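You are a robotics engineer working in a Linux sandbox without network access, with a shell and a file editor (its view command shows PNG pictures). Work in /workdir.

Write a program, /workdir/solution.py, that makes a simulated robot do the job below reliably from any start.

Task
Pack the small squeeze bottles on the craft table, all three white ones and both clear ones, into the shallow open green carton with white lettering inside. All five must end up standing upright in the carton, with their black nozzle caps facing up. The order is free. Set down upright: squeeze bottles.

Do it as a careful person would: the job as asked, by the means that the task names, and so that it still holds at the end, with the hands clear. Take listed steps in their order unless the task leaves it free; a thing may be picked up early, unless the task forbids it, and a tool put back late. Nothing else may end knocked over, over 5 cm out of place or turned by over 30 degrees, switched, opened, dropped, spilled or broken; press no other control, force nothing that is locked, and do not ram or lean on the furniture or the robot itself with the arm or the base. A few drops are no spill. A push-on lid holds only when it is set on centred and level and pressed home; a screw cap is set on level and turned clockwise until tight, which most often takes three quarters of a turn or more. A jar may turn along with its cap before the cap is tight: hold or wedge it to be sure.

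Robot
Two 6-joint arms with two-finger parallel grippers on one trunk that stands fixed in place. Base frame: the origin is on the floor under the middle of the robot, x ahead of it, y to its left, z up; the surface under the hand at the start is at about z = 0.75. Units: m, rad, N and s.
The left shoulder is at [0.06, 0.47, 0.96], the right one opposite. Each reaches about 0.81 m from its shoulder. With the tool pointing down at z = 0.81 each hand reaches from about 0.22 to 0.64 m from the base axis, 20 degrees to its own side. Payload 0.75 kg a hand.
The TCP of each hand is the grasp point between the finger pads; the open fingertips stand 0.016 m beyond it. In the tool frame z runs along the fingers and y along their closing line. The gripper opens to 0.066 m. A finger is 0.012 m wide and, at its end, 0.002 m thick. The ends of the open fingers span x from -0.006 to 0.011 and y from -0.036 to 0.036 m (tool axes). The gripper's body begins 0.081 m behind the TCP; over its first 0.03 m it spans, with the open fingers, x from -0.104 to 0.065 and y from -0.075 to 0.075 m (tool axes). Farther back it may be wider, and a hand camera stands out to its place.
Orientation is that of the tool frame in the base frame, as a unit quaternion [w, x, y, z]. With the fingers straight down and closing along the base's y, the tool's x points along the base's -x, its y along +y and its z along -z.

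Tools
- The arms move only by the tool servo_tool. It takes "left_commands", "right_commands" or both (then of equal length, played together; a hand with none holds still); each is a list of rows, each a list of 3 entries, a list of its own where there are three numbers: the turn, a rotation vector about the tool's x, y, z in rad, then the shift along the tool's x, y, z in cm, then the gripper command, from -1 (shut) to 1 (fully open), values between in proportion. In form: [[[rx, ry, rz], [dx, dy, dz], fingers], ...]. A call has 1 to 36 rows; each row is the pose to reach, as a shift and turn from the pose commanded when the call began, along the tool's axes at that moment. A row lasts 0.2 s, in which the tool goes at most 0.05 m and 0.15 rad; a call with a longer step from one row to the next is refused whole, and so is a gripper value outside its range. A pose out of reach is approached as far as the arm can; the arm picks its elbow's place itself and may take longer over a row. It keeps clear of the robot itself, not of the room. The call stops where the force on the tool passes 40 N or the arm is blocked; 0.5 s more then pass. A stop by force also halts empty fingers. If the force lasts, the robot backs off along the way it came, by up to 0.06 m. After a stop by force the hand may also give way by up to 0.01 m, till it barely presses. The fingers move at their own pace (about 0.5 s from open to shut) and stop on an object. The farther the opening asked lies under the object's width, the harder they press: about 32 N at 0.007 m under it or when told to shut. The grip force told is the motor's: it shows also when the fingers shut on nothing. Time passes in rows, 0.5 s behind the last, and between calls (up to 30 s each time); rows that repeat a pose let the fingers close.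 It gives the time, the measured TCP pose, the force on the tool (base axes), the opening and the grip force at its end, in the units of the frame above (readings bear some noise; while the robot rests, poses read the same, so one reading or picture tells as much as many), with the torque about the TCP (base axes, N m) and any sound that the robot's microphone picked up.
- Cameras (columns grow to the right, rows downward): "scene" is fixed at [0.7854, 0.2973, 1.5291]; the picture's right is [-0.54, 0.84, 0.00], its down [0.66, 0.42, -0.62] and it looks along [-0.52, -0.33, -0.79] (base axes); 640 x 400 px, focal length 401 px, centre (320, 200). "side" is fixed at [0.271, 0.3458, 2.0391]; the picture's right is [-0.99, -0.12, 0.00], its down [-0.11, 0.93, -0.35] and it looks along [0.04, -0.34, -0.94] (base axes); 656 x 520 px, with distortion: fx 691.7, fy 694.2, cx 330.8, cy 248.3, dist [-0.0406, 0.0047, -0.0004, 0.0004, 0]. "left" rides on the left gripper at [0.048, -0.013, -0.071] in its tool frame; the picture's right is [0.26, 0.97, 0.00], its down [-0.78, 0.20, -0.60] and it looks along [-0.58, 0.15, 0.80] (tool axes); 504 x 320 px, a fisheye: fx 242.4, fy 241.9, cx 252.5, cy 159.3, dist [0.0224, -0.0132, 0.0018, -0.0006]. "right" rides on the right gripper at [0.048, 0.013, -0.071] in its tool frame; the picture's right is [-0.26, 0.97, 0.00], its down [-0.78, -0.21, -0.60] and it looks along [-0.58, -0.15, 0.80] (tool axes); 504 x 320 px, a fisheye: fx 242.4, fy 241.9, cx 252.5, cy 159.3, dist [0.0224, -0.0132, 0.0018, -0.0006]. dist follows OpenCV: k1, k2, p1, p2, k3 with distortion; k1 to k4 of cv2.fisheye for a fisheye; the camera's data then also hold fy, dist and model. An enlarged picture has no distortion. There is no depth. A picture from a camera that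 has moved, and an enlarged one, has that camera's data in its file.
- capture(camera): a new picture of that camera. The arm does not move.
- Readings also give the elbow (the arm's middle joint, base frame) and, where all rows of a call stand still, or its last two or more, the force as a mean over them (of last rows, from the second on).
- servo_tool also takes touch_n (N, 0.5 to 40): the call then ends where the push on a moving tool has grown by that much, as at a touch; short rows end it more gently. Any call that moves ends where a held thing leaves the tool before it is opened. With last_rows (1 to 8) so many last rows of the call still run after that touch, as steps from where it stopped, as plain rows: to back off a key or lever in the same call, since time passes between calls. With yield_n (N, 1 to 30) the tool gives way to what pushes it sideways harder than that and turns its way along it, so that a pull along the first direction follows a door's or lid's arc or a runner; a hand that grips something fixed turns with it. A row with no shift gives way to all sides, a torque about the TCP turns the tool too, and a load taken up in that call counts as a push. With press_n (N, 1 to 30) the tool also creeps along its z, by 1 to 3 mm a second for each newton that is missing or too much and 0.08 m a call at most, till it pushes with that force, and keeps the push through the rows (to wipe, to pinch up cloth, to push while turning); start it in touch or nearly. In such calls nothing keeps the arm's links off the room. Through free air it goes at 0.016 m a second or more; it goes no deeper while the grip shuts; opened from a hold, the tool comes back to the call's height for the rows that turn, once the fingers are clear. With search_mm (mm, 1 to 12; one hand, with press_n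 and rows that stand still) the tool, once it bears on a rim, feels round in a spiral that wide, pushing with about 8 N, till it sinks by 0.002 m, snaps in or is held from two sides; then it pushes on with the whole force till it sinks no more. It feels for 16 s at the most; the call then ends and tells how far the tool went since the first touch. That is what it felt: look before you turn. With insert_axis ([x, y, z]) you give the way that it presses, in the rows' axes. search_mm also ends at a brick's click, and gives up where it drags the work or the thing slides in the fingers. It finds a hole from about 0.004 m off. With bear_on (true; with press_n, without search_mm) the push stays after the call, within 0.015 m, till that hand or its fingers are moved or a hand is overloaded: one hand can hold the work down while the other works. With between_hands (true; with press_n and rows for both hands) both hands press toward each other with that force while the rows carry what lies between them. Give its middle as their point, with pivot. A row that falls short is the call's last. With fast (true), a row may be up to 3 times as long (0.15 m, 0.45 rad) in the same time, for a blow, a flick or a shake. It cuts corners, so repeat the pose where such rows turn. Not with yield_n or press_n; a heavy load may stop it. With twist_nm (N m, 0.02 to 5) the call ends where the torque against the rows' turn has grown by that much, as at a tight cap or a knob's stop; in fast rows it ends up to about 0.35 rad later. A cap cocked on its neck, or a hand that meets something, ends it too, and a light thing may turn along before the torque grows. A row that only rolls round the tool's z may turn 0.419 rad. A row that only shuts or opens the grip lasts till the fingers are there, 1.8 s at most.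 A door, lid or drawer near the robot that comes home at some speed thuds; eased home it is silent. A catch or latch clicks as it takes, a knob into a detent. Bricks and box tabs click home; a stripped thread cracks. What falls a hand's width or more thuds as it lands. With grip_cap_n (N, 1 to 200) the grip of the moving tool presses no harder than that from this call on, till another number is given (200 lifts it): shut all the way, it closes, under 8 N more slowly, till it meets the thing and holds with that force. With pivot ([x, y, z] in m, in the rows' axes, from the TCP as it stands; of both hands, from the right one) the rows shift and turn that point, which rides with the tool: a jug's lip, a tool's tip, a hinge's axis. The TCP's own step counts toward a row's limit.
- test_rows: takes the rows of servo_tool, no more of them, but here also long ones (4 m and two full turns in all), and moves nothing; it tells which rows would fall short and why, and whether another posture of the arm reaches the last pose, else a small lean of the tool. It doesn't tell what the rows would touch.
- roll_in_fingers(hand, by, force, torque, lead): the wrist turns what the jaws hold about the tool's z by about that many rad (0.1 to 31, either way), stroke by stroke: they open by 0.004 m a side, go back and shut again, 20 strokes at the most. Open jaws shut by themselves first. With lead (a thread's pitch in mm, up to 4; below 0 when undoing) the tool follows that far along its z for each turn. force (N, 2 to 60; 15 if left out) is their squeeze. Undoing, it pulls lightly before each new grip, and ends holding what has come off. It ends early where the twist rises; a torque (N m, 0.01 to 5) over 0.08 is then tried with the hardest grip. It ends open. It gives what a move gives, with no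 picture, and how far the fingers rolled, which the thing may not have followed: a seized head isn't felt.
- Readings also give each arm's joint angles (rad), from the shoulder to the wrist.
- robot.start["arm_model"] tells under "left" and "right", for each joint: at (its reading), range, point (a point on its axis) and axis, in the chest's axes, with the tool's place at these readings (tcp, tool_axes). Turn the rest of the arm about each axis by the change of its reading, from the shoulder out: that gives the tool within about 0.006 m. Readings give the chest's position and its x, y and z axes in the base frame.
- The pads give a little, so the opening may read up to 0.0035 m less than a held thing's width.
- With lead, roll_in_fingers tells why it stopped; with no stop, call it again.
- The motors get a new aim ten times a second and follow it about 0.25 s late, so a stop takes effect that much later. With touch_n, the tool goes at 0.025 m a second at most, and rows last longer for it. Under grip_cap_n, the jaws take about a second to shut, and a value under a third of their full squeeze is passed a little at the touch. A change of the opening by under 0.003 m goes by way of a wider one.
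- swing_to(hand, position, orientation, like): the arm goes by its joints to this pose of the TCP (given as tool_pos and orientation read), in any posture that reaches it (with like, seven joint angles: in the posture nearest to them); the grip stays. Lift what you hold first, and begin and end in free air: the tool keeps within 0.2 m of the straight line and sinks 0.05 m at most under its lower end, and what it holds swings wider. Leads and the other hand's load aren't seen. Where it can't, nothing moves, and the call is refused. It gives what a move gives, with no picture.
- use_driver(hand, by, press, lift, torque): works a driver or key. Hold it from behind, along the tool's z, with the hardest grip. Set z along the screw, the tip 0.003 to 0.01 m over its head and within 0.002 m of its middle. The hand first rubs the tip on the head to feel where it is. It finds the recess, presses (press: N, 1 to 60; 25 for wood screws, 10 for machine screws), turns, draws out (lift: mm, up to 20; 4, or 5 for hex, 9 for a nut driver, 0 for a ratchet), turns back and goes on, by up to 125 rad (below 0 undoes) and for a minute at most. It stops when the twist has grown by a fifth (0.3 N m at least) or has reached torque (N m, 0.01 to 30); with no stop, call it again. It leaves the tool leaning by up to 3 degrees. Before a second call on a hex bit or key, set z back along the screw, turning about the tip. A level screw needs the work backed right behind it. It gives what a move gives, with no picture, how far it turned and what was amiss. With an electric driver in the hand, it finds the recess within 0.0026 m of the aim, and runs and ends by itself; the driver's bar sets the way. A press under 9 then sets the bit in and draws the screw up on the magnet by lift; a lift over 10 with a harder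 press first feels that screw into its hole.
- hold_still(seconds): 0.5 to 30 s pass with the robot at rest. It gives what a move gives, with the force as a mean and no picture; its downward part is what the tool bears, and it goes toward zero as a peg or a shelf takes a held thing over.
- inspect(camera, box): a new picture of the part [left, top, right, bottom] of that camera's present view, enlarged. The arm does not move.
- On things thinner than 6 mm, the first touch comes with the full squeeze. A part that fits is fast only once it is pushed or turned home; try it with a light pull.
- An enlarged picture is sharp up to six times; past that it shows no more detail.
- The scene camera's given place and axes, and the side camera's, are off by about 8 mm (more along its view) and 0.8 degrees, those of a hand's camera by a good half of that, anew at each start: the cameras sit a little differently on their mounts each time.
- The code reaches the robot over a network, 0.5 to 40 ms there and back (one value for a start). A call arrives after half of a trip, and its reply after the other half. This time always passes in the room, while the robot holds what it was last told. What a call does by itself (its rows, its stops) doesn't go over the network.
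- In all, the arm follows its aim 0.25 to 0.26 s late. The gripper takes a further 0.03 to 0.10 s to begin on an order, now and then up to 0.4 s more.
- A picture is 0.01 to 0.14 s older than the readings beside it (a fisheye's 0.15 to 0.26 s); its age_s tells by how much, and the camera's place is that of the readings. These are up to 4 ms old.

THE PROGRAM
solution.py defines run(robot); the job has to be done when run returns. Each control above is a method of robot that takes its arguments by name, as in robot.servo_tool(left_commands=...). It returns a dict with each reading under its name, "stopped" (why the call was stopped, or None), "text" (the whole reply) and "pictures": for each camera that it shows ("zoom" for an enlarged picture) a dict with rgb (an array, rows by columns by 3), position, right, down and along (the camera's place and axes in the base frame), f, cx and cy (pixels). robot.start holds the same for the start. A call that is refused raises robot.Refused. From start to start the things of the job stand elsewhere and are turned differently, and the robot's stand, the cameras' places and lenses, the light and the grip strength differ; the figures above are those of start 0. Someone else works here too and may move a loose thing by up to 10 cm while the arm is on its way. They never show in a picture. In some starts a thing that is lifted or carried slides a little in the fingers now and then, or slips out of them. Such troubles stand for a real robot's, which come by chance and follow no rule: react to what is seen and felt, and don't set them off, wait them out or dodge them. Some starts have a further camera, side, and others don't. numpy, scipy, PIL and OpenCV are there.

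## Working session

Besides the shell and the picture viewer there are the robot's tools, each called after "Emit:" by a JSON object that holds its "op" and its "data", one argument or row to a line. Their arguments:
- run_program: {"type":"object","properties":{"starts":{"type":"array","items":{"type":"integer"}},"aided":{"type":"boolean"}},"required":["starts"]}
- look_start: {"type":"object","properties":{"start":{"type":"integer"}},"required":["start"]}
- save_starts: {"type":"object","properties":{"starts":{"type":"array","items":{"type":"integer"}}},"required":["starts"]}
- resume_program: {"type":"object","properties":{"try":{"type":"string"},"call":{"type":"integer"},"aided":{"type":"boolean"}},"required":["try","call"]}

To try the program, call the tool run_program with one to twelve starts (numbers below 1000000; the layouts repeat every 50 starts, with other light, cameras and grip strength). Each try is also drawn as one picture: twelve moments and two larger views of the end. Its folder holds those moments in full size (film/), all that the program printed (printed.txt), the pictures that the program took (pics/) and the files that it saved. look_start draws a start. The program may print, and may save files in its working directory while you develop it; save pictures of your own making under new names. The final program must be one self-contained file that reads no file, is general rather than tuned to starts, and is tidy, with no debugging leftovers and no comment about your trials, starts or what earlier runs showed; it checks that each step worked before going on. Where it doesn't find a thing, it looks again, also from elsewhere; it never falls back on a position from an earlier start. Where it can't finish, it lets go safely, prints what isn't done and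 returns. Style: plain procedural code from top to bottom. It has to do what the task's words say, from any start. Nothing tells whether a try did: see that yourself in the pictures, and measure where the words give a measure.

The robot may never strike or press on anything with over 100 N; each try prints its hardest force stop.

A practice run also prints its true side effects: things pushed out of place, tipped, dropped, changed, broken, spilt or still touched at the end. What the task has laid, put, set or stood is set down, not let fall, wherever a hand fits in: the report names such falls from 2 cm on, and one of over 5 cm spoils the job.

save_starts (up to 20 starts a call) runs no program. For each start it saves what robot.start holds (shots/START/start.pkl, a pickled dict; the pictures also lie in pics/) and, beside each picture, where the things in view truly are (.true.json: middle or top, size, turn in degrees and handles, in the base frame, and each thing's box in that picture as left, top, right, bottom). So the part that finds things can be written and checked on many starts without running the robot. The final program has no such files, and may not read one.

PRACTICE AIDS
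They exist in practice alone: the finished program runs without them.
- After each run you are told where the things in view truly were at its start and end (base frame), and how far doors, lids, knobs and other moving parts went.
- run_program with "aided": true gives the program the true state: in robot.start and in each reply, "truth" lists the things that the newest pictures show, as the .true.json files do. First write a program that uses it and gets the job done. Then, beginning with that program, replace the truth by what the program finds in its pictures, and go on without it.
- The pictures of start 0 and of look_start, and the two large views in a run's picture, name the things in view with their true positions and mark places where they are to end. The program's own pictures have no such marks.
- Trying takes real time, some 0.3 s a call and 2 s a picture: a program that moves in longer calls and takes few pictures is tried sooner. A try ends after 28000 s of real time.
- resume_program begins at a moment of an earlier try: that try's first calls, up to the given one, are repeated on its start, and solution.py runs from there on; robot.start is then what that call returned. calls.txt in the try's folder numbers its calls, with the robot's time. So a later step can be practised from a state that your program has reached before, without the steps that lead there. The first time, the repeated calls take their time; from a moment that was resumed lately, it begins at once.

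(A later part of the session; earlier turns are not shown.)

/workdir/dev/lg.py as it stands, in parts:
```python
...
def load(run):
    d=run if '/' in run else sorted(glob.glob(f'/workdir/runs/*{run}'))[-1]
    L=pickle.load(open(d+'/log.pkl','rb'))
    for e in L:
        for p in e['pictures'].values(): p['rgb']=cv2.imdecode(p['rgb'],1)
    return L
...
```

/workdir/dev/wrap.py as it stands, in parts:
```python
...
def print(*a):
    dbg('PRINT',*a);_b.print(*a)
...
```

```bash
cd /workdir; tail -40 runs/014_start516/dbg.txt | cut -c1-260; cat runs/014_start516/calls.txt | tail -3
```

```text
 341.1 #215 look 0.01 tcp [ 0.5068 -0.1005  0.8042] [1. 0. 0.][-0.2 -0.2 -0. ] 0.92 [1. 0. 0.][-0.2 -0.2 -0. ] 0.92 [1. 0. 0.][-0.2 -0.2 -0. ] 0.92
 344.1 #216 move right [ 0.5086 -0.0946  0.8095  1.208   0.      0.6283] err [-1.  -4.2 -5.3] F [-5.5, -4.0, 5.0] w 0.0335 
 347.0 #217 move right [ 0.5086 -0.0946  0.995   1.208   0.      0.6283] err [ -0.1  -1.9 -31.6] F [-1.0, -1.3, -9.6] w 0.0333 
 348.0 #219 held [-2.7  1.2  2.3] local [6.3 0.  4.8] axis [ 0.6 -1.4] 0.9119 w 0.0333
 349.1 #220 move right [ 0.5087 -0.0929  1.015   1.208   0.      0.6283] err [  0.3  -1.1 -31.6] F [-0.6, -1.1, -8.9] w 0.0333 
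 350.6 #221 move right [ 0.4806  0.0017  0.985   1.1165 -0.0043  0.5523] err [ -1.4  -2.9 -11.5] F [-19.9, -20.1, -7.0] w 0.0333 
 351.6 #223 held [ 0.1 -0.1  0. ] local [ 6.3 -0.   4.8] axis [0.3 1.8] 0.9131 w 0.0333
 352.5 #224 move right [ 0.4819  0.0041  0.9763  1.1165 -0.0034  0.5546] err [-1.1 -3.2 -8.3] F [-7.2, -5.9, 0.8] w 0.0333 
 352.5 #225 watch scene 1.964 0.5604 0.5646 
 355.6 #226 move right [ 0.4805  0.0017  0.8575  1.1165 -0.0034  0.5546] err [-0.2 -1.9 -4.6] F [4.1, 3.2, 4.8] w 0.0333 
 356.4 #227 move right [ 0.4808  0.0035  0.8671  1.1165 -0.0034  0.5546] err [ -2.6  -5.3 -15.8] F [-11.8, -13.1, -2.0] w 0.0333 
 357.1 #228 move right [ 0.4831  0.007   0.8783  1.1165 -0.0034  0.5546] err [ -1.6  -5.8 -14.9] F [-14.3, -14.2, -2.1] w 0.0333 
 357.1 #229 watch scene 158.1 0.4119 0.3548 
 359.2 #231 held [ 0.2  0.1 -0.1] local [6.3 0.  4.8] axis [0.6 2.2] 0.9181 w 0.0333
 359.2 #231 align right [-4.4  2.  -1. ] [ 1.3  0.4 -0.7] 0.2766575 offset [ -4.5 -10.7  -4.9]
 359.2 #231 goal [0.4795 0.0118 0.774 ] local [-0.046  0.033]
 360.3 #232 move right [ 0.4776  0.0091  0.8608  1.1165 -0.0044  0.5567] err [ 1.1 -3.6 -5.2] F [3.9, 3.2, 5.0] w 0.0333 
 361.0 #233 move right [ 0.4751  0.0073  0.8517  1.1165 -0.0044  0.5567] err [ 2.3 -3.9 -5. ] F [3.8, 3.9, 4.7] w 0.0333 
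 362.0 #234 move right [ 0.4751  0.0073  0.8457  1.1165 -0.0044  0.5567] err [ 1.7 -4.5 -5.3] F [0.7, 0.5, 4.0] w 0.0333 
 362.0 #234 down 6.3 h 13.89
 362.9 #235 move right [ 0.4751  0.0073  0.8397  1.1165 -0.0044  0.5567] err [ 1.9 -4.1 -4.9] F [2.1, 1.6, 4.5] w 0.0333 
 362.9 #235 down 5.6 h 8.287
 363.8 #236 move right [ 0.4751  0.0073  0.8337  1.1165 -0.0044  0.5567] err [ 2.3 -3.7 -4.6] F [2.8, 4.1, 4.3] w 0.0333 
 363.8 #236 down 5.7 h 2.587
 364.7 #237 move right [ 0.4751  0.0073  0.8277  1.1165 -0.0044  0.5567] err [ 3.  -3.1 -0.7] F [3.1, 3.0, 6.4] w 0.0333 
 364.7 #237 down 2.1 h 0.487
 365.6 #238 move right [ 0.4751  0.0073  0.8217  1.1165 -0.0044  0.5567] err [ 4.3 -1.5  4.7] F [6.4, 5.6, 11.5] w 0.0333 
 365.6 #238 down 0.6 h -0.113
 367.1 #239 move right [ 0.4751  0.0073  0.8217  1.1165 -0.0044  0.5567] err [ 1.9 -2.8 -3.6] F [2.2, 0.6, 4.5] w 0.0603 
 369.9 #240 move right [ 0.4465 -0.0503  0.94    1.1165 -0.0044  0.5567] err [ -0.2   0.4 -24.5] F [14.5, 15.6, -3.3] w 0.0603 
 371.0 #241 move right [ 0.4465 -0.0503  1.      1.1165 -0.0044  0.5567] err [ -1.7  -1.3 -29.3] F [-0.2, -0.5, -8.6] w 0.0603 
 375.1 #242 move right [ 0.2901 -0.47    1.06    0.      0.      0.    ] err [ 2.   0.  -2.4] F [3.7, 1.7, -2.0] w 0.066 
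 379.0 #243 move right [ 0.0534 -0.6999  1.06   -1.6     0.      0.    ] err [2.4 4.5 1.5] F [0.6, 9.8, -6.8] w 0.066 
 379.0 #244 carton scene [0.4589 0.0647 2.5646] 0.7033
 379.0 #244 bottle scene [0.4848 0.0915 0.7738]  0.775 0.775
 379.0 #245 bottle scene [0.4267 0.1285 0.7739]  0.6856 0.732
 379.0 #246 bottle scene [ 0.2287 -0.1533  0.7681] [-0.4082  0.9128 -0.0139] 0.6789 0.7361
 379.0 #247 bottle scene [0.3871 0.0752 0.774 ]  0.6722 0.7279
 379.0 #248 bottle scene [0.4848 0.0118 0.774 ]  0.6059 0.7553
 379.0 #249 PRINT Not done: 4 of 5 bottles stand in the carton; 0 stand outside it, 1 lie on their side and 0 were not seen.
246 388.1 s inspect
247 388.2 s inspect
248 388.4 s capture
```

```bash
cd /workdir; cat > t39.py <<'E'
import sys,pickle,glob
import numpy as np;np.set_printoptions(precision=3,suppress=True,linewidth=220)
first=True
for d in sorted(glob.glob('runs/*/log.pkl')):
    L=pickle.load(open(d,'rb'))
    if L[0].get('truth') is None: continue
    if first: print(L[0]['truth'] if not isinstance(L[0]['truth'],list) else L[0]['truth'][:3]); first=False
    last={}
    ev=[]
    for i,e in enumerate(L):
        T=e.get('truth')
        if not T: continue
        if isinstance(T,dict): T=T.get('things',[])
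        for t in T:
            n=t.get('name');p=t.get('middle') or t.get('top')
            if p is None: continue
            p=np.array(p)
            if n in last and np.linalg.norm(p-last[n])>0.012:
                near=min([np.linalg.norm(np.array(x[h+'_tool_pos'])-last[n]) for x in L[max(0,last[n+'i']):i+1] for h in('left','right') if h+'_tool_pos' in x]+[9])
                if near>0.06: ev.append((i,n,last[n],p,round(near,2)))
            last[n]=p;last[n+'i']=i
    print(d,len(ev))
    for x in ev[:4]: print('    ',*x)
E
python3 t39.py 2>&1 | cut -c1-700 | tail -80
```

```text
[{'name': 'white squeeze bottle', 'centre': [0.418, -0.248, 0.794], 'size': [0.036, 0.036, 0.088], 'yaw': -172.0, 'tilt': 0, 'foot_top_z': [0.75, 0.838]}, {'name': 'green paint carton', 'centre': [0.548, 0.026, 0.768], 'size': [0.218, 0.147, 0.036], 'yaw': 95.0, 'tilt': 0, 'foot_top_z': [0.75, 0.786]}, {'name': 'clear squeeze bottle', 'centre': [0.414, 0.125, 0.794], 'size': [0.036, 0.036, 0.088], 'yaw': -29.0, 'tilt': 0, 'foot_top_z': [0.75, 0.838]}]
runs/002_start0/log.pkl 0
runs/003_start16/log.pkl 0
runs/003_start8/log.pkl 0
runs/004_start0/log.pkl 0
runs/006_start1/log.pkl 0
runs/006_start2/log.pkl 0
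runs/006_start3/log.pkl 0
runs/006_start4/log.pkl 0
runs/006_start5/log.pkl 0
runs/006_start6/log.pkl 0
runs/007_start10/log.pkl 0
runs/007_start11/log.pkl 0
runs/007_start12/log.pkl 0
runs/007_start13/log.pkl 0
runs/007_start14/log.pkl 0
runs/007_start15/log.pkl 0
runs/007_start16/log.pkl 0
runs/007_start4/log.pkl 0
runs/007_start5/log.pkl 0
runs/007_start7/log.pkl 0
runs/007_start8/log.pkl 0
runs/007_start9/log.pkl 0
runs/010_start150/log.pkl 0
runs/010_start152/log.pkl 0
runs/010_start153/log.pkl 0
runs/010_start155/log.pkl 0
runs/010_start156/log.pkl 0
runs/010_start157/log.pkl 0
runs/012_start200/log.pkl 0
runs/012_start201/log.pkl 0
runs/012_start202/log.pkl 0
runs/012_start206/log.pkl 0
runs/012_start209/log.pkl 0
runs/012_start211/log.pkl 0
runs/012_start213/log.pkl 0
runs/012_start215/log.pkl 0
runs/014_start209/log.pkl 0
runs/014_start500/log.pkl 0
runs/014_start503/log.pkl 0
runs/014_start504/log.pkl 0
runs/014_start506/log.pkl 0
runs/014_start510/log.pkl 0
runs/014_start516/log.pkl 0
runs/014_start519/log.pkl 0
runs/015_start200/log.pkl 0
runs/015_start510/log.pkl 0
runs/015_start516/log.pkl 0
runs/016_start200/log.pkl 0
runs/016_start500/log.pkl 0
runs/016_start510/log.pkl 0
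runs/016_start516/log.pkl 0
```

```bash
cd /workdir; cat > t39.py <<'E'
import sys,pickle,glob
import numpy as np;np.set_printoptions(precision=3,suppress=True,linewidth=220)
for d in sorted(glob.glob('runs/*/log.pkl')):
    L=pickle.load(open(d,'rb'))
    if L[0].get('truth') is None: continue
    seen={}
    ev=[]
    for i,e in enumerate(L):
        for t in e.get('truth') or []:
            n=t['name'];p=np.array(t['centre'])
            if 'bottle' in n and (abs(p[2]-0.794)>0.002 or t['tilt']>3): continue
            S=seen.setdefault(n,[])
            if all(np.linalg.norm(p-q)>0.01 for q in S):
                S.append(p)
                if len(S)>(3 if 'white' in n else 2 if 'clear' in n else 1): ev.append((i,e.get('time'),n,p))
    if ev: print(d,len(ev),{k:len(v) for k,v in seen.items()})
    for x in ev[:4]: print('    ',*x)
E
python3 t39.py 2>&1 | cut -c1-300 | tail -80
```

```text
runs/012_start215/log.pkl 31 {'white squeeze bottle': 3, 'green paint carton': 1, 'clear squeeze bottle': 2, 'nozzle cap': 30, 'work card': 1, 'spare palette': 1, 'rubber stamp': 1, 'blue ink pad': 1, 'hair dryer cord': 1, 'hair dryer plug': 1, 'dial': 1, 'kitchen timer': 1, 'stoneware jar': 1, 'mug
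     0 0.0 nozzle cap [ 0.371 -0.136  0.85 ]
     0 0.0 nozzle cap [ 0.445 -0.087  0.85 ]
     0 0.0 nozzle cap [0.274 0.254 0.85 ]
     0 0.0 nozzle cap [0.274 0.369 0.85 ]
runs/014_start209/log.pkl 37 {'white squeeze bottle': 3, 'green paint carton': 1, 'clear squeeze bottle': 2, 'nozzle cap': 37, 'work card': 1, 'rubber stamp': 1, 'spare palette': 1, 'blue ink pad': 1, 'dial': 1, 'hair dryer plug': 1, 'hair dryer cord': 1, 'kitchen timer': 1, 'stoneware jar': 1, 'mug
     0 0.0 nozzle cap [0.504 0.18  0.85 ]
     0 0.0 nozzle cap [ 0.251 -0.143  0.85 ]
     0 0.0 nozzle cap [ 0.506 -0.142  0.85 ]
     0 0.0 nozzle cap [ 0.524 -0.017  0.85 ]
runs/014_start500/log.pkl 37 {'white squeeze bottle': 3, 'green paint carton': 1, 'clear squeeze bottle': 2, 'nozzle cap': 33, 'spare palette': 1, 'dial': 1, 'work card': 1, 'kitchen timer': 1, 'hair dryer plug': 1, 'stoneware jar': 1, 'mug lid': 1, 'brown brush pot': 1, 'small painted cloth': 1, 'b
     0 0.0 nozzle cap [ 0.42  -0.159  0.85 ]
     0 0.0 nozzle cap [0.31  0.067 0.85 ]
     0 0.0 nozzle cap [ 0.277 -0.226  0.85 ]
     0 0.0 nozzle cap [0.414 0.125 0.85 ]
runs/014_start503/log.pkl 40 {'white squeeze bottle': 3, 'green paint carton': 1, 'clear squeeze bottle': 2, 'nozzle cap': 37, 'spare palette': 1, 'dial': 1, 'kitchen timer': 1, 'work card': 1, 'hair dryer plug': 1, 'craft stick': 2, 'stoneware jar': 1, 'mug lid': 1, 'white travel mug': 1, 'used rou
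     0 0.0 nozzle cap [ 0.314 -0.059  0.85 ]
     0 0.0 nozzle cap [ 0.312 -0.284  0.85 ]
     0 0.0 nozzle cap [ 0.238 -0.14   0.85 ]
     0 0.0 nozzle cap [0.481 0.219 0.85 ]
runs/014_start504/log.pkl 40 {'white squeeze bottle': 3, 'green paint carton': 1, 'clear squeeze bottle': 2, 'nozzle cap': 36, 'work card': 1, 'stoneware jar': 1, 'rubber stamp': 1, 'dial': 1, 'mug lid': 1, 'hair dryer plug': 1, 'kitchen timer': 1, 'spare palette': 1, 'blue ink pad': 1, 'hair dryer 
     0 0.0 nozzle cap [0.424 0.196 0.85 ]
     0 0.0 nozzle cap [ 0.386 -0.214  0.85 ]
     0 0.0 nozzle cap [ 0.271 -0.245  0.85 ]
     0 0.0 nozzle cap [ 0.587 -0.235  0.85 ]
runs/014_start506/log.pkl 38 {'white squeeze bottle': 3, 'green paint carton': 1, 'clear squeeze bottle': 2, 'nozzle cap': 37, 'spare palette': 1, 'work card': 1, 'dial': 1, 'rubber stamp': 1, 'kitchen timer': 1, 'hair dryer plug': 1, 'hair dryer cord': 1, 'stoneware jar': 1, 'mug lid': 1, 'white tr
     0 0.0 nozzle cap [ 0.243 -0.04   0.85 ]
     0 0.0 nozzle cap [ 0.382 -0.237  0.85 ]
     0 0.0 nozzle cap [0.276 0.295 0.85 ]
     0 0.0 nozzle cap [0.39  0.337 0.85 ]
runs/014_start510/log.pkl 35 {'white squeeze bottle': 3, 'green paint carton': 1, 'clear squeeze bottle': 2, 'nozzle cap': 34, 'work card': 1, 'rubber stamp': 1, 'hair dryer cord': 1, 'hair dryer plug': 1, 'spare palette': 1, 'mop brush': 1, 'blue ink pad': 1, 'dial': 1, 'stoneware jar': 1, 'mug lid
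     0 0.0 nozzle cap [0.413 0.41  0.85 ]
     0 0.0 nozzle cap [0.312 0.397 0.85 ]
     0 0.0 nozzle cap [0.223 0.061 0.85 ]
     0 0.0 nozzle cap [ 0.319 -0.171  0.85 ]
runs/014_start516/log.pkl 32 {'white squeeze bottle': 3, 'green paint carton': 1, 'clear squeeze bottle': 2, 'nozzle cap': 31, 'work card': 1, 'stoneware jar': 1, 'mug lid': 1, 'rubber stamp': 1, 'blue ink pad': 1, 'white travel mug': 1, 'hair dryer plug': 1, 'small painted cloth': 1, 'dial': 1, 'ki
     0 0.0 nozzle cap [0.253 0.258 0.85 ]
     0 0.0 nozzle cap [ 0.509 -0.105  0.85 ]
     0 0.0 nozzle cap [ 0.388 -0.141  0.85 ]
     4 8.2 nozzle cap [ 0.243 -0.163  0.85 ]
runs/014_start519/log.pkl 36 {'white squeeze bottle': 3, 'green paint carton': 1, 'clear squeeze bottle': 2, 'nozzle cap': 37, 'spare palette': 1, 'work card': 1, 'dial': 1, 'kitchen timer': 1, 'hair dryer plug': 1, 'stoneware jar': 1, 'mug lid': 1, 'brown brush pot': 1, 'hair dryer cord': 1, 'blue 
     0 0.0 nozzle cap [ 0.412 -0.243  0.85 ]
     0 0.0 nozzle cap [ 0.29  -0.214  0.85 ]
     0 0.0 nozzle cap [0.266 0.15  0.85 ]
     0 0.0 nozzle cap [0.464 0.164 0.85 ]
runs/015_start200/log.pkl 14 {'white squeeze bottle': 3, 'green paint carton': 1, 'clear squeeze bottle': 2, 'nozzle cap': 12, 'dial': 1, 'spare palette': 1, 'kitchen timer': 1, 'hair dryer plug': 1, 'craft stick': 1, 'stoneware jar': 1, 'mug lid': 1, 'hair dryer cord': 1, 'work card': 1, 'rubber st
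     0 0.0 nozzle cap [ 0.418 -0.248  0.85 ]
     0 0.0 nozzle cap [0.414 0.125 0.85 ]
     0 0.0 nozzle cap [ 0.42  -0.159  0.85 ]
     0 0.0 nozzle cap [ 0.277 -0.226  0.85 ]
runs/015_start510/log.pkl 12 {'white squeeze bottle': 3, 'green paint carton': 1, 'clear squeeze bottle': 2, 'nozzle cap': 11, 'work card': 1, 'rubber stamp': 1, 'hair dryer cord': 1, 'hair dryer plug': 1, 'spare palette': 1, 'mop brush': 1, 'blue ink pad': 1, 'dial': 1, 'stoneware jar': 1, 'kitchen
     0 0.0 nozzle cap [0.413 0.41  0.85 ]
     0 0.0 nozzle cap [0.312 0.397 0.85 ]
     0 0.0 nozzle cap [0.223 0.061 0.85 ]
     0 0.0 nozzle cap [ 0.319 -0.171  0.85 ]
runs/015_start516/log.pkl 10 {'white squeeze bottle': 3, 'green paint carton': 1, 'clear squeeze bottle': 2, 'nozzle cap': 11, 'work card': 1, 'stoneware jar': 1, 'mug lid': 1, 'rubber stamp': 1, 'blue ink pad': 1, 'white travel mug': 1, 'hair dryer plug': 1, 'small painted cloth': 1, 'dial': 1, 'ki
     0 0.0 nozzle cap [0.253 0.258 0.85 ]
     0 0.0 nozzle cap [ 0.509 -0.105  0.85 ]
     0 0.0 nozzle cap [ 0.388 -0.141  0.85 ]
     4 8.2 nozzle cap [ 0.243 -0.163  0.85 ]
runs/016_start200/log.pkl 44 {'white squeeze bottle': 3, 'green paint carton': 1, 'clear squeeze bottle': 2, 'nozzle cap': 38, 'dial': 1, 'spare palette': 1, 'kitchen timer': 1, 'hair dryer plug': 1, 'craft stick': 2, 'stoneware jar': 1, 'mug lid': 1, 'hair dryer cord': 1, 'work card': 1, 'rubber st
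     0 0.0 nozzle cap [ 0.418 -0.248  0.85 ]
     0 0.0 nozzle cap [0.414 0.125 0.85 ]
     0 0.0 nozzle cap [ 0.42  -0.159  0.85 ]
     0 0.0 nozzle cap [ 0.277 -0.226  0.85 ]
runs/016_start500/log.pkl 41 {'white squeeze bottle': 3, 'green paint carton': 1, 'clear squeeze bottle': 2, 'nozzle cap': 37, 'spare palette': 1, 'dial': 1, 'work card': 1, 'kitchen timer': 1, 'hair dryer plug': 1, 'stoneware jar': 1, 'mug lid': 1, 'hair dryer cord': 1, 'rubber stamp': 1, 'blue ink
     0 0.0 nozzle cap [ 0.42  -0.159  0.85 ]
     0 0.0 nozzle cap [0.31  0.067 0.85 ]
     0 0.0 nozzle cap [ 0.277 -0.226  0.85 ]
     0 0.0 nozzle cap [0.414 0.125 0.85 ]
runs/016_start510/log.pkl 51 {'white squeeze bottle': 3, 'green paint carton': 1, 'clear squeeze bottle': 2, 'nozzle cap': 49, 'work card': 1, 'rubber stamp': 1, 'hair dryer cord': 1, 'hair dryer plug': 1, 'spare palette': 1, 'mop brush': 1, 'blue ink pad': 1, 'dial': 1, 'stoneware jar': 1, 'kitchen
     0 0.0 nozzle cap [0.413 0.41  0.85 ]
     0 0.0 nozzle cap [0.312 0.397 0.85 ]
     0 0.0 nozzle cap [0.223 0.061 0.85 ]
     0 0.0 nozzle cap [ 0.319 -0.171  0.85 ]
runs/016_start516/log.pkl 32 {'white squeeze bottle': 3, 'green paint carton': 1, 'clear squeeze bottle': 2, 'nozzle cap': 33, 'work card': 1, 'stoneware jar': 1, 'mug lid': 1, 'rubber stamp': 1, 'blue ink pad': 1, 'white travel mug': 1, 'hair dryer plug': 1, 'small painted cloth': 1, 'dial': 1, 'ki
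     0 0.0 nozzle cap [0.253 0.258 0.85 ]
     0 0.0 nozzle cap [ 0.509 -0.105  0.85 ]
     0 0.0 nozzle cap [ 0.388 -0.141  0.85 ]
     4 8.2 nozzle cap [ 0.243 -0.163  0.85 ]
```

```bash
cd /workdir; cat > t40.py <<'E'
import sys,pickle,glob,re
import numpy as np,cv2
runs=['012_start200','012_start211','012_start215','014_start516','014_start500','010_start156']
ims=[]
for r in runs:
    L=pickle.load(open(f'runs/{r}/log.pkl','rb'))
    T=[e['truth'] for e in L if e.get('truth') and 'scene' in e['pictures']][-1]
    im=np.full((450,330,3),255,np.uint8)
    def px(p): return (int((p[0]-0.12)*550),int((0.41-p[1])*550))
    cv2.line(im,px((0.175,0.5)),px((0.175,-0.5)),(0,0,0),1)
    for t in T:
        c=np.array(t['centre']);s=t['size'];a=np.radians(t['yaw']);R=np.array([[np.cos(a),-np.sin(a)],[np.sin(a),np.cos(a)]])
        n=t['name']
        if 'bottle' in n or n=='nozzle cap':
            col=(0,0,255) if t['tilt']>10 else (255,0,0)
            cv2.circle(im,px(c),10 if 'bottle' in n else 5,col,1)
            if t['tilt']>10: print(r,t)
        else:
            P=np.array([px(c[:2]+R@(np.array(s[:2])/2*k)) for k in((1,1),(1,-1),(-1,-1),(-1,1))])
            cv2.polylines(im,[P],True,(0,160,0) if 'carton' in n else (150,150,150),1)
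    cv2.putText(im,r,(60,15),0,0.5,(0,0,0));ims.append(im)
cv2.imwrite('m.png',np.vstack([np.hstack(ims[:3]),np.hstack(ims[3:])]))
E
python3 t40.py | cut -c1-200
```

```text
012_start200 {'name': 'clear squeeze bottle', 'centre': [0.543, 0.104, 0.791], 'size': [0.036, 0.036, 0.088], 'yaw': 111.0, 'tilt': 91, 'foot_top_z': [0.766, 0.816]}
012_start211 {'name': 'white squeeze bottle', 'centre': [0.462, 0.178, 0.768], 'size': [0.036, 0.036, 0.088], 'yaw': -42.0, 'tilt': 90, 'foot_top_z': [0.747, 0.788]}
012_start215 {'name': 'white squeeze bottle', 'centre': [0.514, 0.027, 0.792], 'size': [0.036, 0.036, 0.088], 'yaw': -57.0, 'tilt': 89, 'foot_top_z': [0.77, 0.813]}
014_start516 {'name': 'white squeeze bottle', 'centre': [0.204, -0.12, 0.767], 'size': [0.036, 0.036, 0.088], 'yaw': -157.0, 'tilt': 91, 'foot_top_z': [0.742, 0.792]}
014_start500 {'name': 'clear squeeze bottle', 'centre': [0.365, -0.158, 0.767], 'size': [0.036, 0.036, 0.088], 'yaw': -64.0, 'tilt': 91, 'foot_top_z': [0.744, 0.79]}Traceback (most recent call last):
  File "/workdir/t40.py", line 12, in <module>
    c=np.array(t['centre']);s=t['size'];a=np.radians(t['yaw']);R=np.array([[np.cos(a),-np.sin(a)],[np.sin(a),np.cos(a)]])
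                              ~^^^^^^^^
KeyError: 'size'
```

View /workdir/m.png

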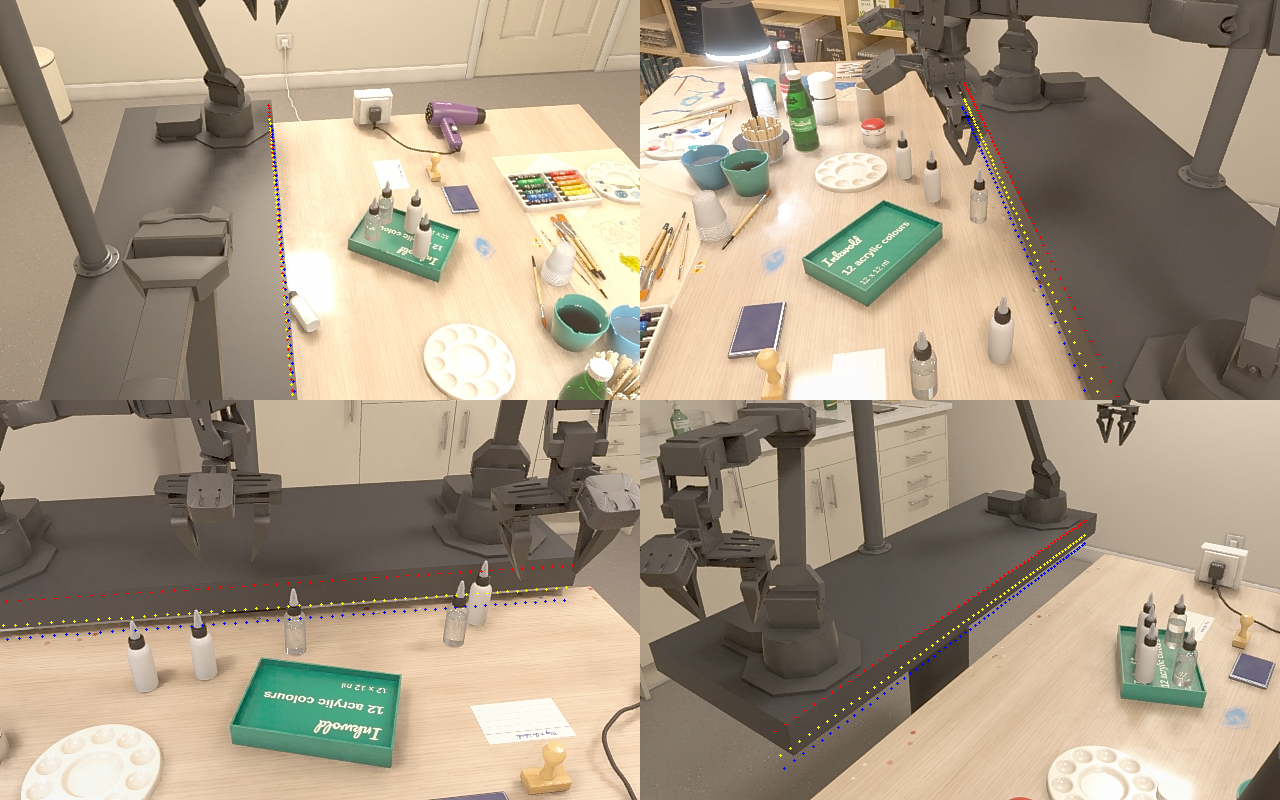

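```bash
cd /workdir; sed -i "s/    for t in T:/    for t in T:\n        if 'size' not in t: continue/" t40.py; python3 t40.py | cut -c1-200 | tail -2
```

```text
010_start156 {'name': 'white squeeze bottle', 'centre': [0.446, -0.172, 0.767], 'size': [0.036, 0.036, 0.088], 'yaw': 119.0, 'tilt': 91, 'foot_top_z': [0.744, 0.79]}
010_start156 {'name': 'clear squeeze bottle', 'centre': [0.232, -0.041, 0.789], 'size': [0.036, 0.036, 0.088], 'yaw': 86.0, 'tilt': 52, 'foot_top_z': [0.743, 0.836]}
```

View /workdir/m.png

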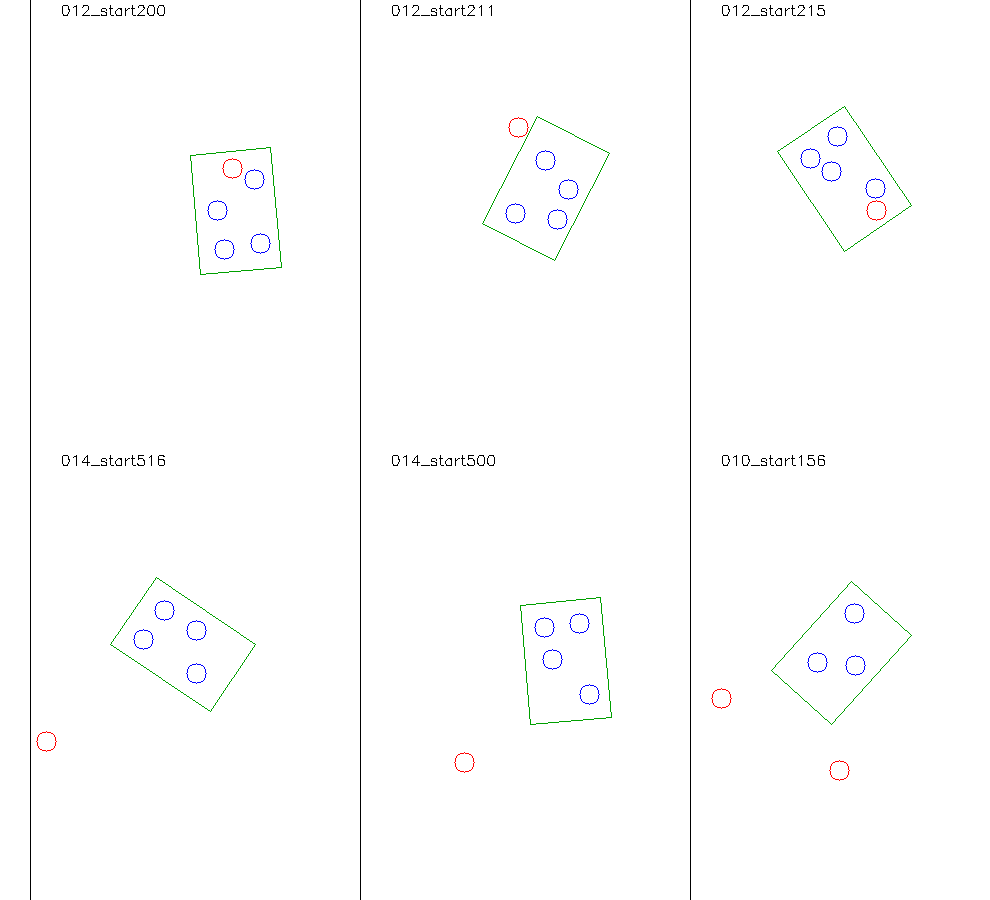

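```bash
cd /workdir; grep -v " move " runs/014_start504/dbg.txt | tail -22 | cut -c1-200; for r in 012_start200 012_start211 012_start215 014_start516 010_start156; do echo $r; grep " bottle \| carton " runs/$r/dbg.txt | grep -v aside | tail -6 | cut -c1-150; done
```

```text
 361.1 #243 held [ 1.4  0.3 -0.7] local [ 9.7 -0.6  4.1] axis [1.4 2.6] 0.8012 w 0.0335
 361.1 #243 align right [ 0.2 -0.8  2. ] [-0.6 -0.4 -1.5] 0.22599572 offset [-16.1 -18.4   7.2]
 361.1 #243 goal [ 0.5848 -0.0558  0.774 ] local [-0.069  0.033]
 363.7 #246 down 2.3 h 13.87
 364.6 #247 down 6 h 7.875
 365.6 #248 down 7.2 h 0.6747
 366.5 #249 down 4.2 h -3.525
 367.4 #250 down 0.1 h -3.625
 379.0 #256 carton scene [0.5893 0.0203 1.9589] 0.6984
 379.0 #256 bottle scene [0.5951 0.1016 0.7739]  0.7633 0.7633
 379.0 #257 bottle scene [ 0.648  -0.028   0.7738]  0.6896 0.7427
 379.0 #258 bottle scene [ 0.5841 -0.055   0.7739]  0.6813 0.7205
 379.0 #259 bottle scene [0.5623 0.0118 0.7739]  0.6523 0.6407
 379.0 #260 bottle scene [0.5416 0.069  0.7741]  0.6082 0.6409
 402.0 #267 bottle left [0.5421 0.0748 0.7746]  0.7654 0.7654
 402.0 #267 bottle left [0.5612 0.0197 0.7758]  0.6703 0.6703
 421.6 #274 bottle right [0.5707 0.0215 0.7756]  0.713 0.713
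 455.4 #288 bottle left [0.5635 0.0167 0.7697]  0.6948 0.6948
 489.0 #302 bottle right [0.7029 0.0037 0.7553]  0.726 0.726
 489.0 #302 plan 252.5 right [ 0.586  -0.0535  0.8322  0.6697  0.      0.6283] [ 0.5868 -0.0545  0.8322  0.6678  0.      0.6283]
 489.0 #303 plan 254.1 left [ 0.5441  0.0744  0.8324 -0.1631  0.      0.7854] [ 0.5347  0.0713  0.8318 -0.1767  0.      0.7854]
 489.0 #305 PRINT Not done: 4 of 5 bottles stand in the carton; 1 stand outside it, 0 lie on their side and 0 were not seen.
012_start200
 820.5 #490 carton scene [0.5434 0.017  1.6595] 0.8322689
 820.5 #490 bottle scene [0.5108 0.0181 0.774 ]  0.8944 0.8944
 820.5 #490 bottle scene [ 0.5223 -0.0524  0.774 ]  0.878 0.878
 820.5 #490 bottle scene [0.579  0.075  0.7739]  0.8598 0.8598
 820.5 #490 bottle scene [ 0.589  -0.0424  0.7741]  0.7392 0.7392
 820.5 #491 bottle scene [0.4981 0.0826 0.7927] [ 0.9399  0.3414 -0.0105] 0.7072 0.7206
012_start211
 443.0 #291 carton scene [0.5199 0.0477 1.1186] 0.8695474
 443.0 #291 bottle scene [0.5196 0.0993 0.7741]  0.8867 0.8867
 443.0 #291 bottle scene [0.5618 0.0478 0.774 ]  0.8811 0.8811
 443.0 #291 bottle scene [ 0.5429 -0.0085  0.7741]  0.8758 0.8758
 443.0 #291 bottle scene [0.44   0.1264 0.7664] [0.6568 0.754  0.0023] 0.8381 0.8381
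 443.0 #291 bottle scene [0.4653 0.0019 0.774 ]  0.8179 0.8179
012_start215
 325.1 #206 bottle scene [0.4231 0.1813 0.7737]  0.8212 0.8212
 325.1 #206 bottle scene [0.447  0.0306 0.7723] [ 0.8717  0.4896 -0.0175] 0.7566 0.7566
 325.1 #206 bottle scene [0.374  0.1406 0.7739]  0.7437 0.7437
 325.1 #207 bottle scene [0.4119 0.1171 0.7739]  0.7014 0.7419
 325.1 #208 carton side [0.4698 0.0809 2.1498] 0.85656404
 354.6 #215 bottle left [0.5103 0.0911 0.7732]  0.8013 0.8013
014_start516
 379.0 #244 carton scene [0.4589 0.0647 2.5646] 0.7033
 379.0 #244 bottle scene [0.4848 0.0915 0.7738]  0.775 0.775
 379.0 #245 bottle scene [0.4267 0.1285 0.7739]  0.6856 0.732
 379.0 #246 bottle scene [ 0.2287 -0.1533  0.7681] [-0.4082  0.9128 -0.0139] 0.6789 0.7361
 379.0 #247 bottle scene [0.3871 0.0752 0.774 ]  0.6722 0.7279
 379.0 #248 bottle scene [0.4848 0.0118 0.774 ]  0.6059 0.7553
010_start156
 503.4 #425 bottle scene [0.7258 0.4739 0.7681] [-0.5039  0.8638 -0.0009] 0.4484 0.3595
 503.4 #426 bottle scene [0.4823 0.3372 0.7702] [-0.1857 -0.982  -0.0349] 0.4386 0.2808
 503.4 #427 bottle scene [0.5406 0.553  0.7677] [0.8895 0.4569 0.0092] 0.4217 0.1266
 503.4 #428 carton side [0.453  0.0394 0.8566] 0.85493
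 503.4 #428 bottle side [0.464  0.0295 0.774 ]  0.8772 0.8772
 503.4 #428 bottle side [ 0.2663 -0.0156  0.7677] [-0.9289 -0.3703  0.011 ] 0.744 0.744
```

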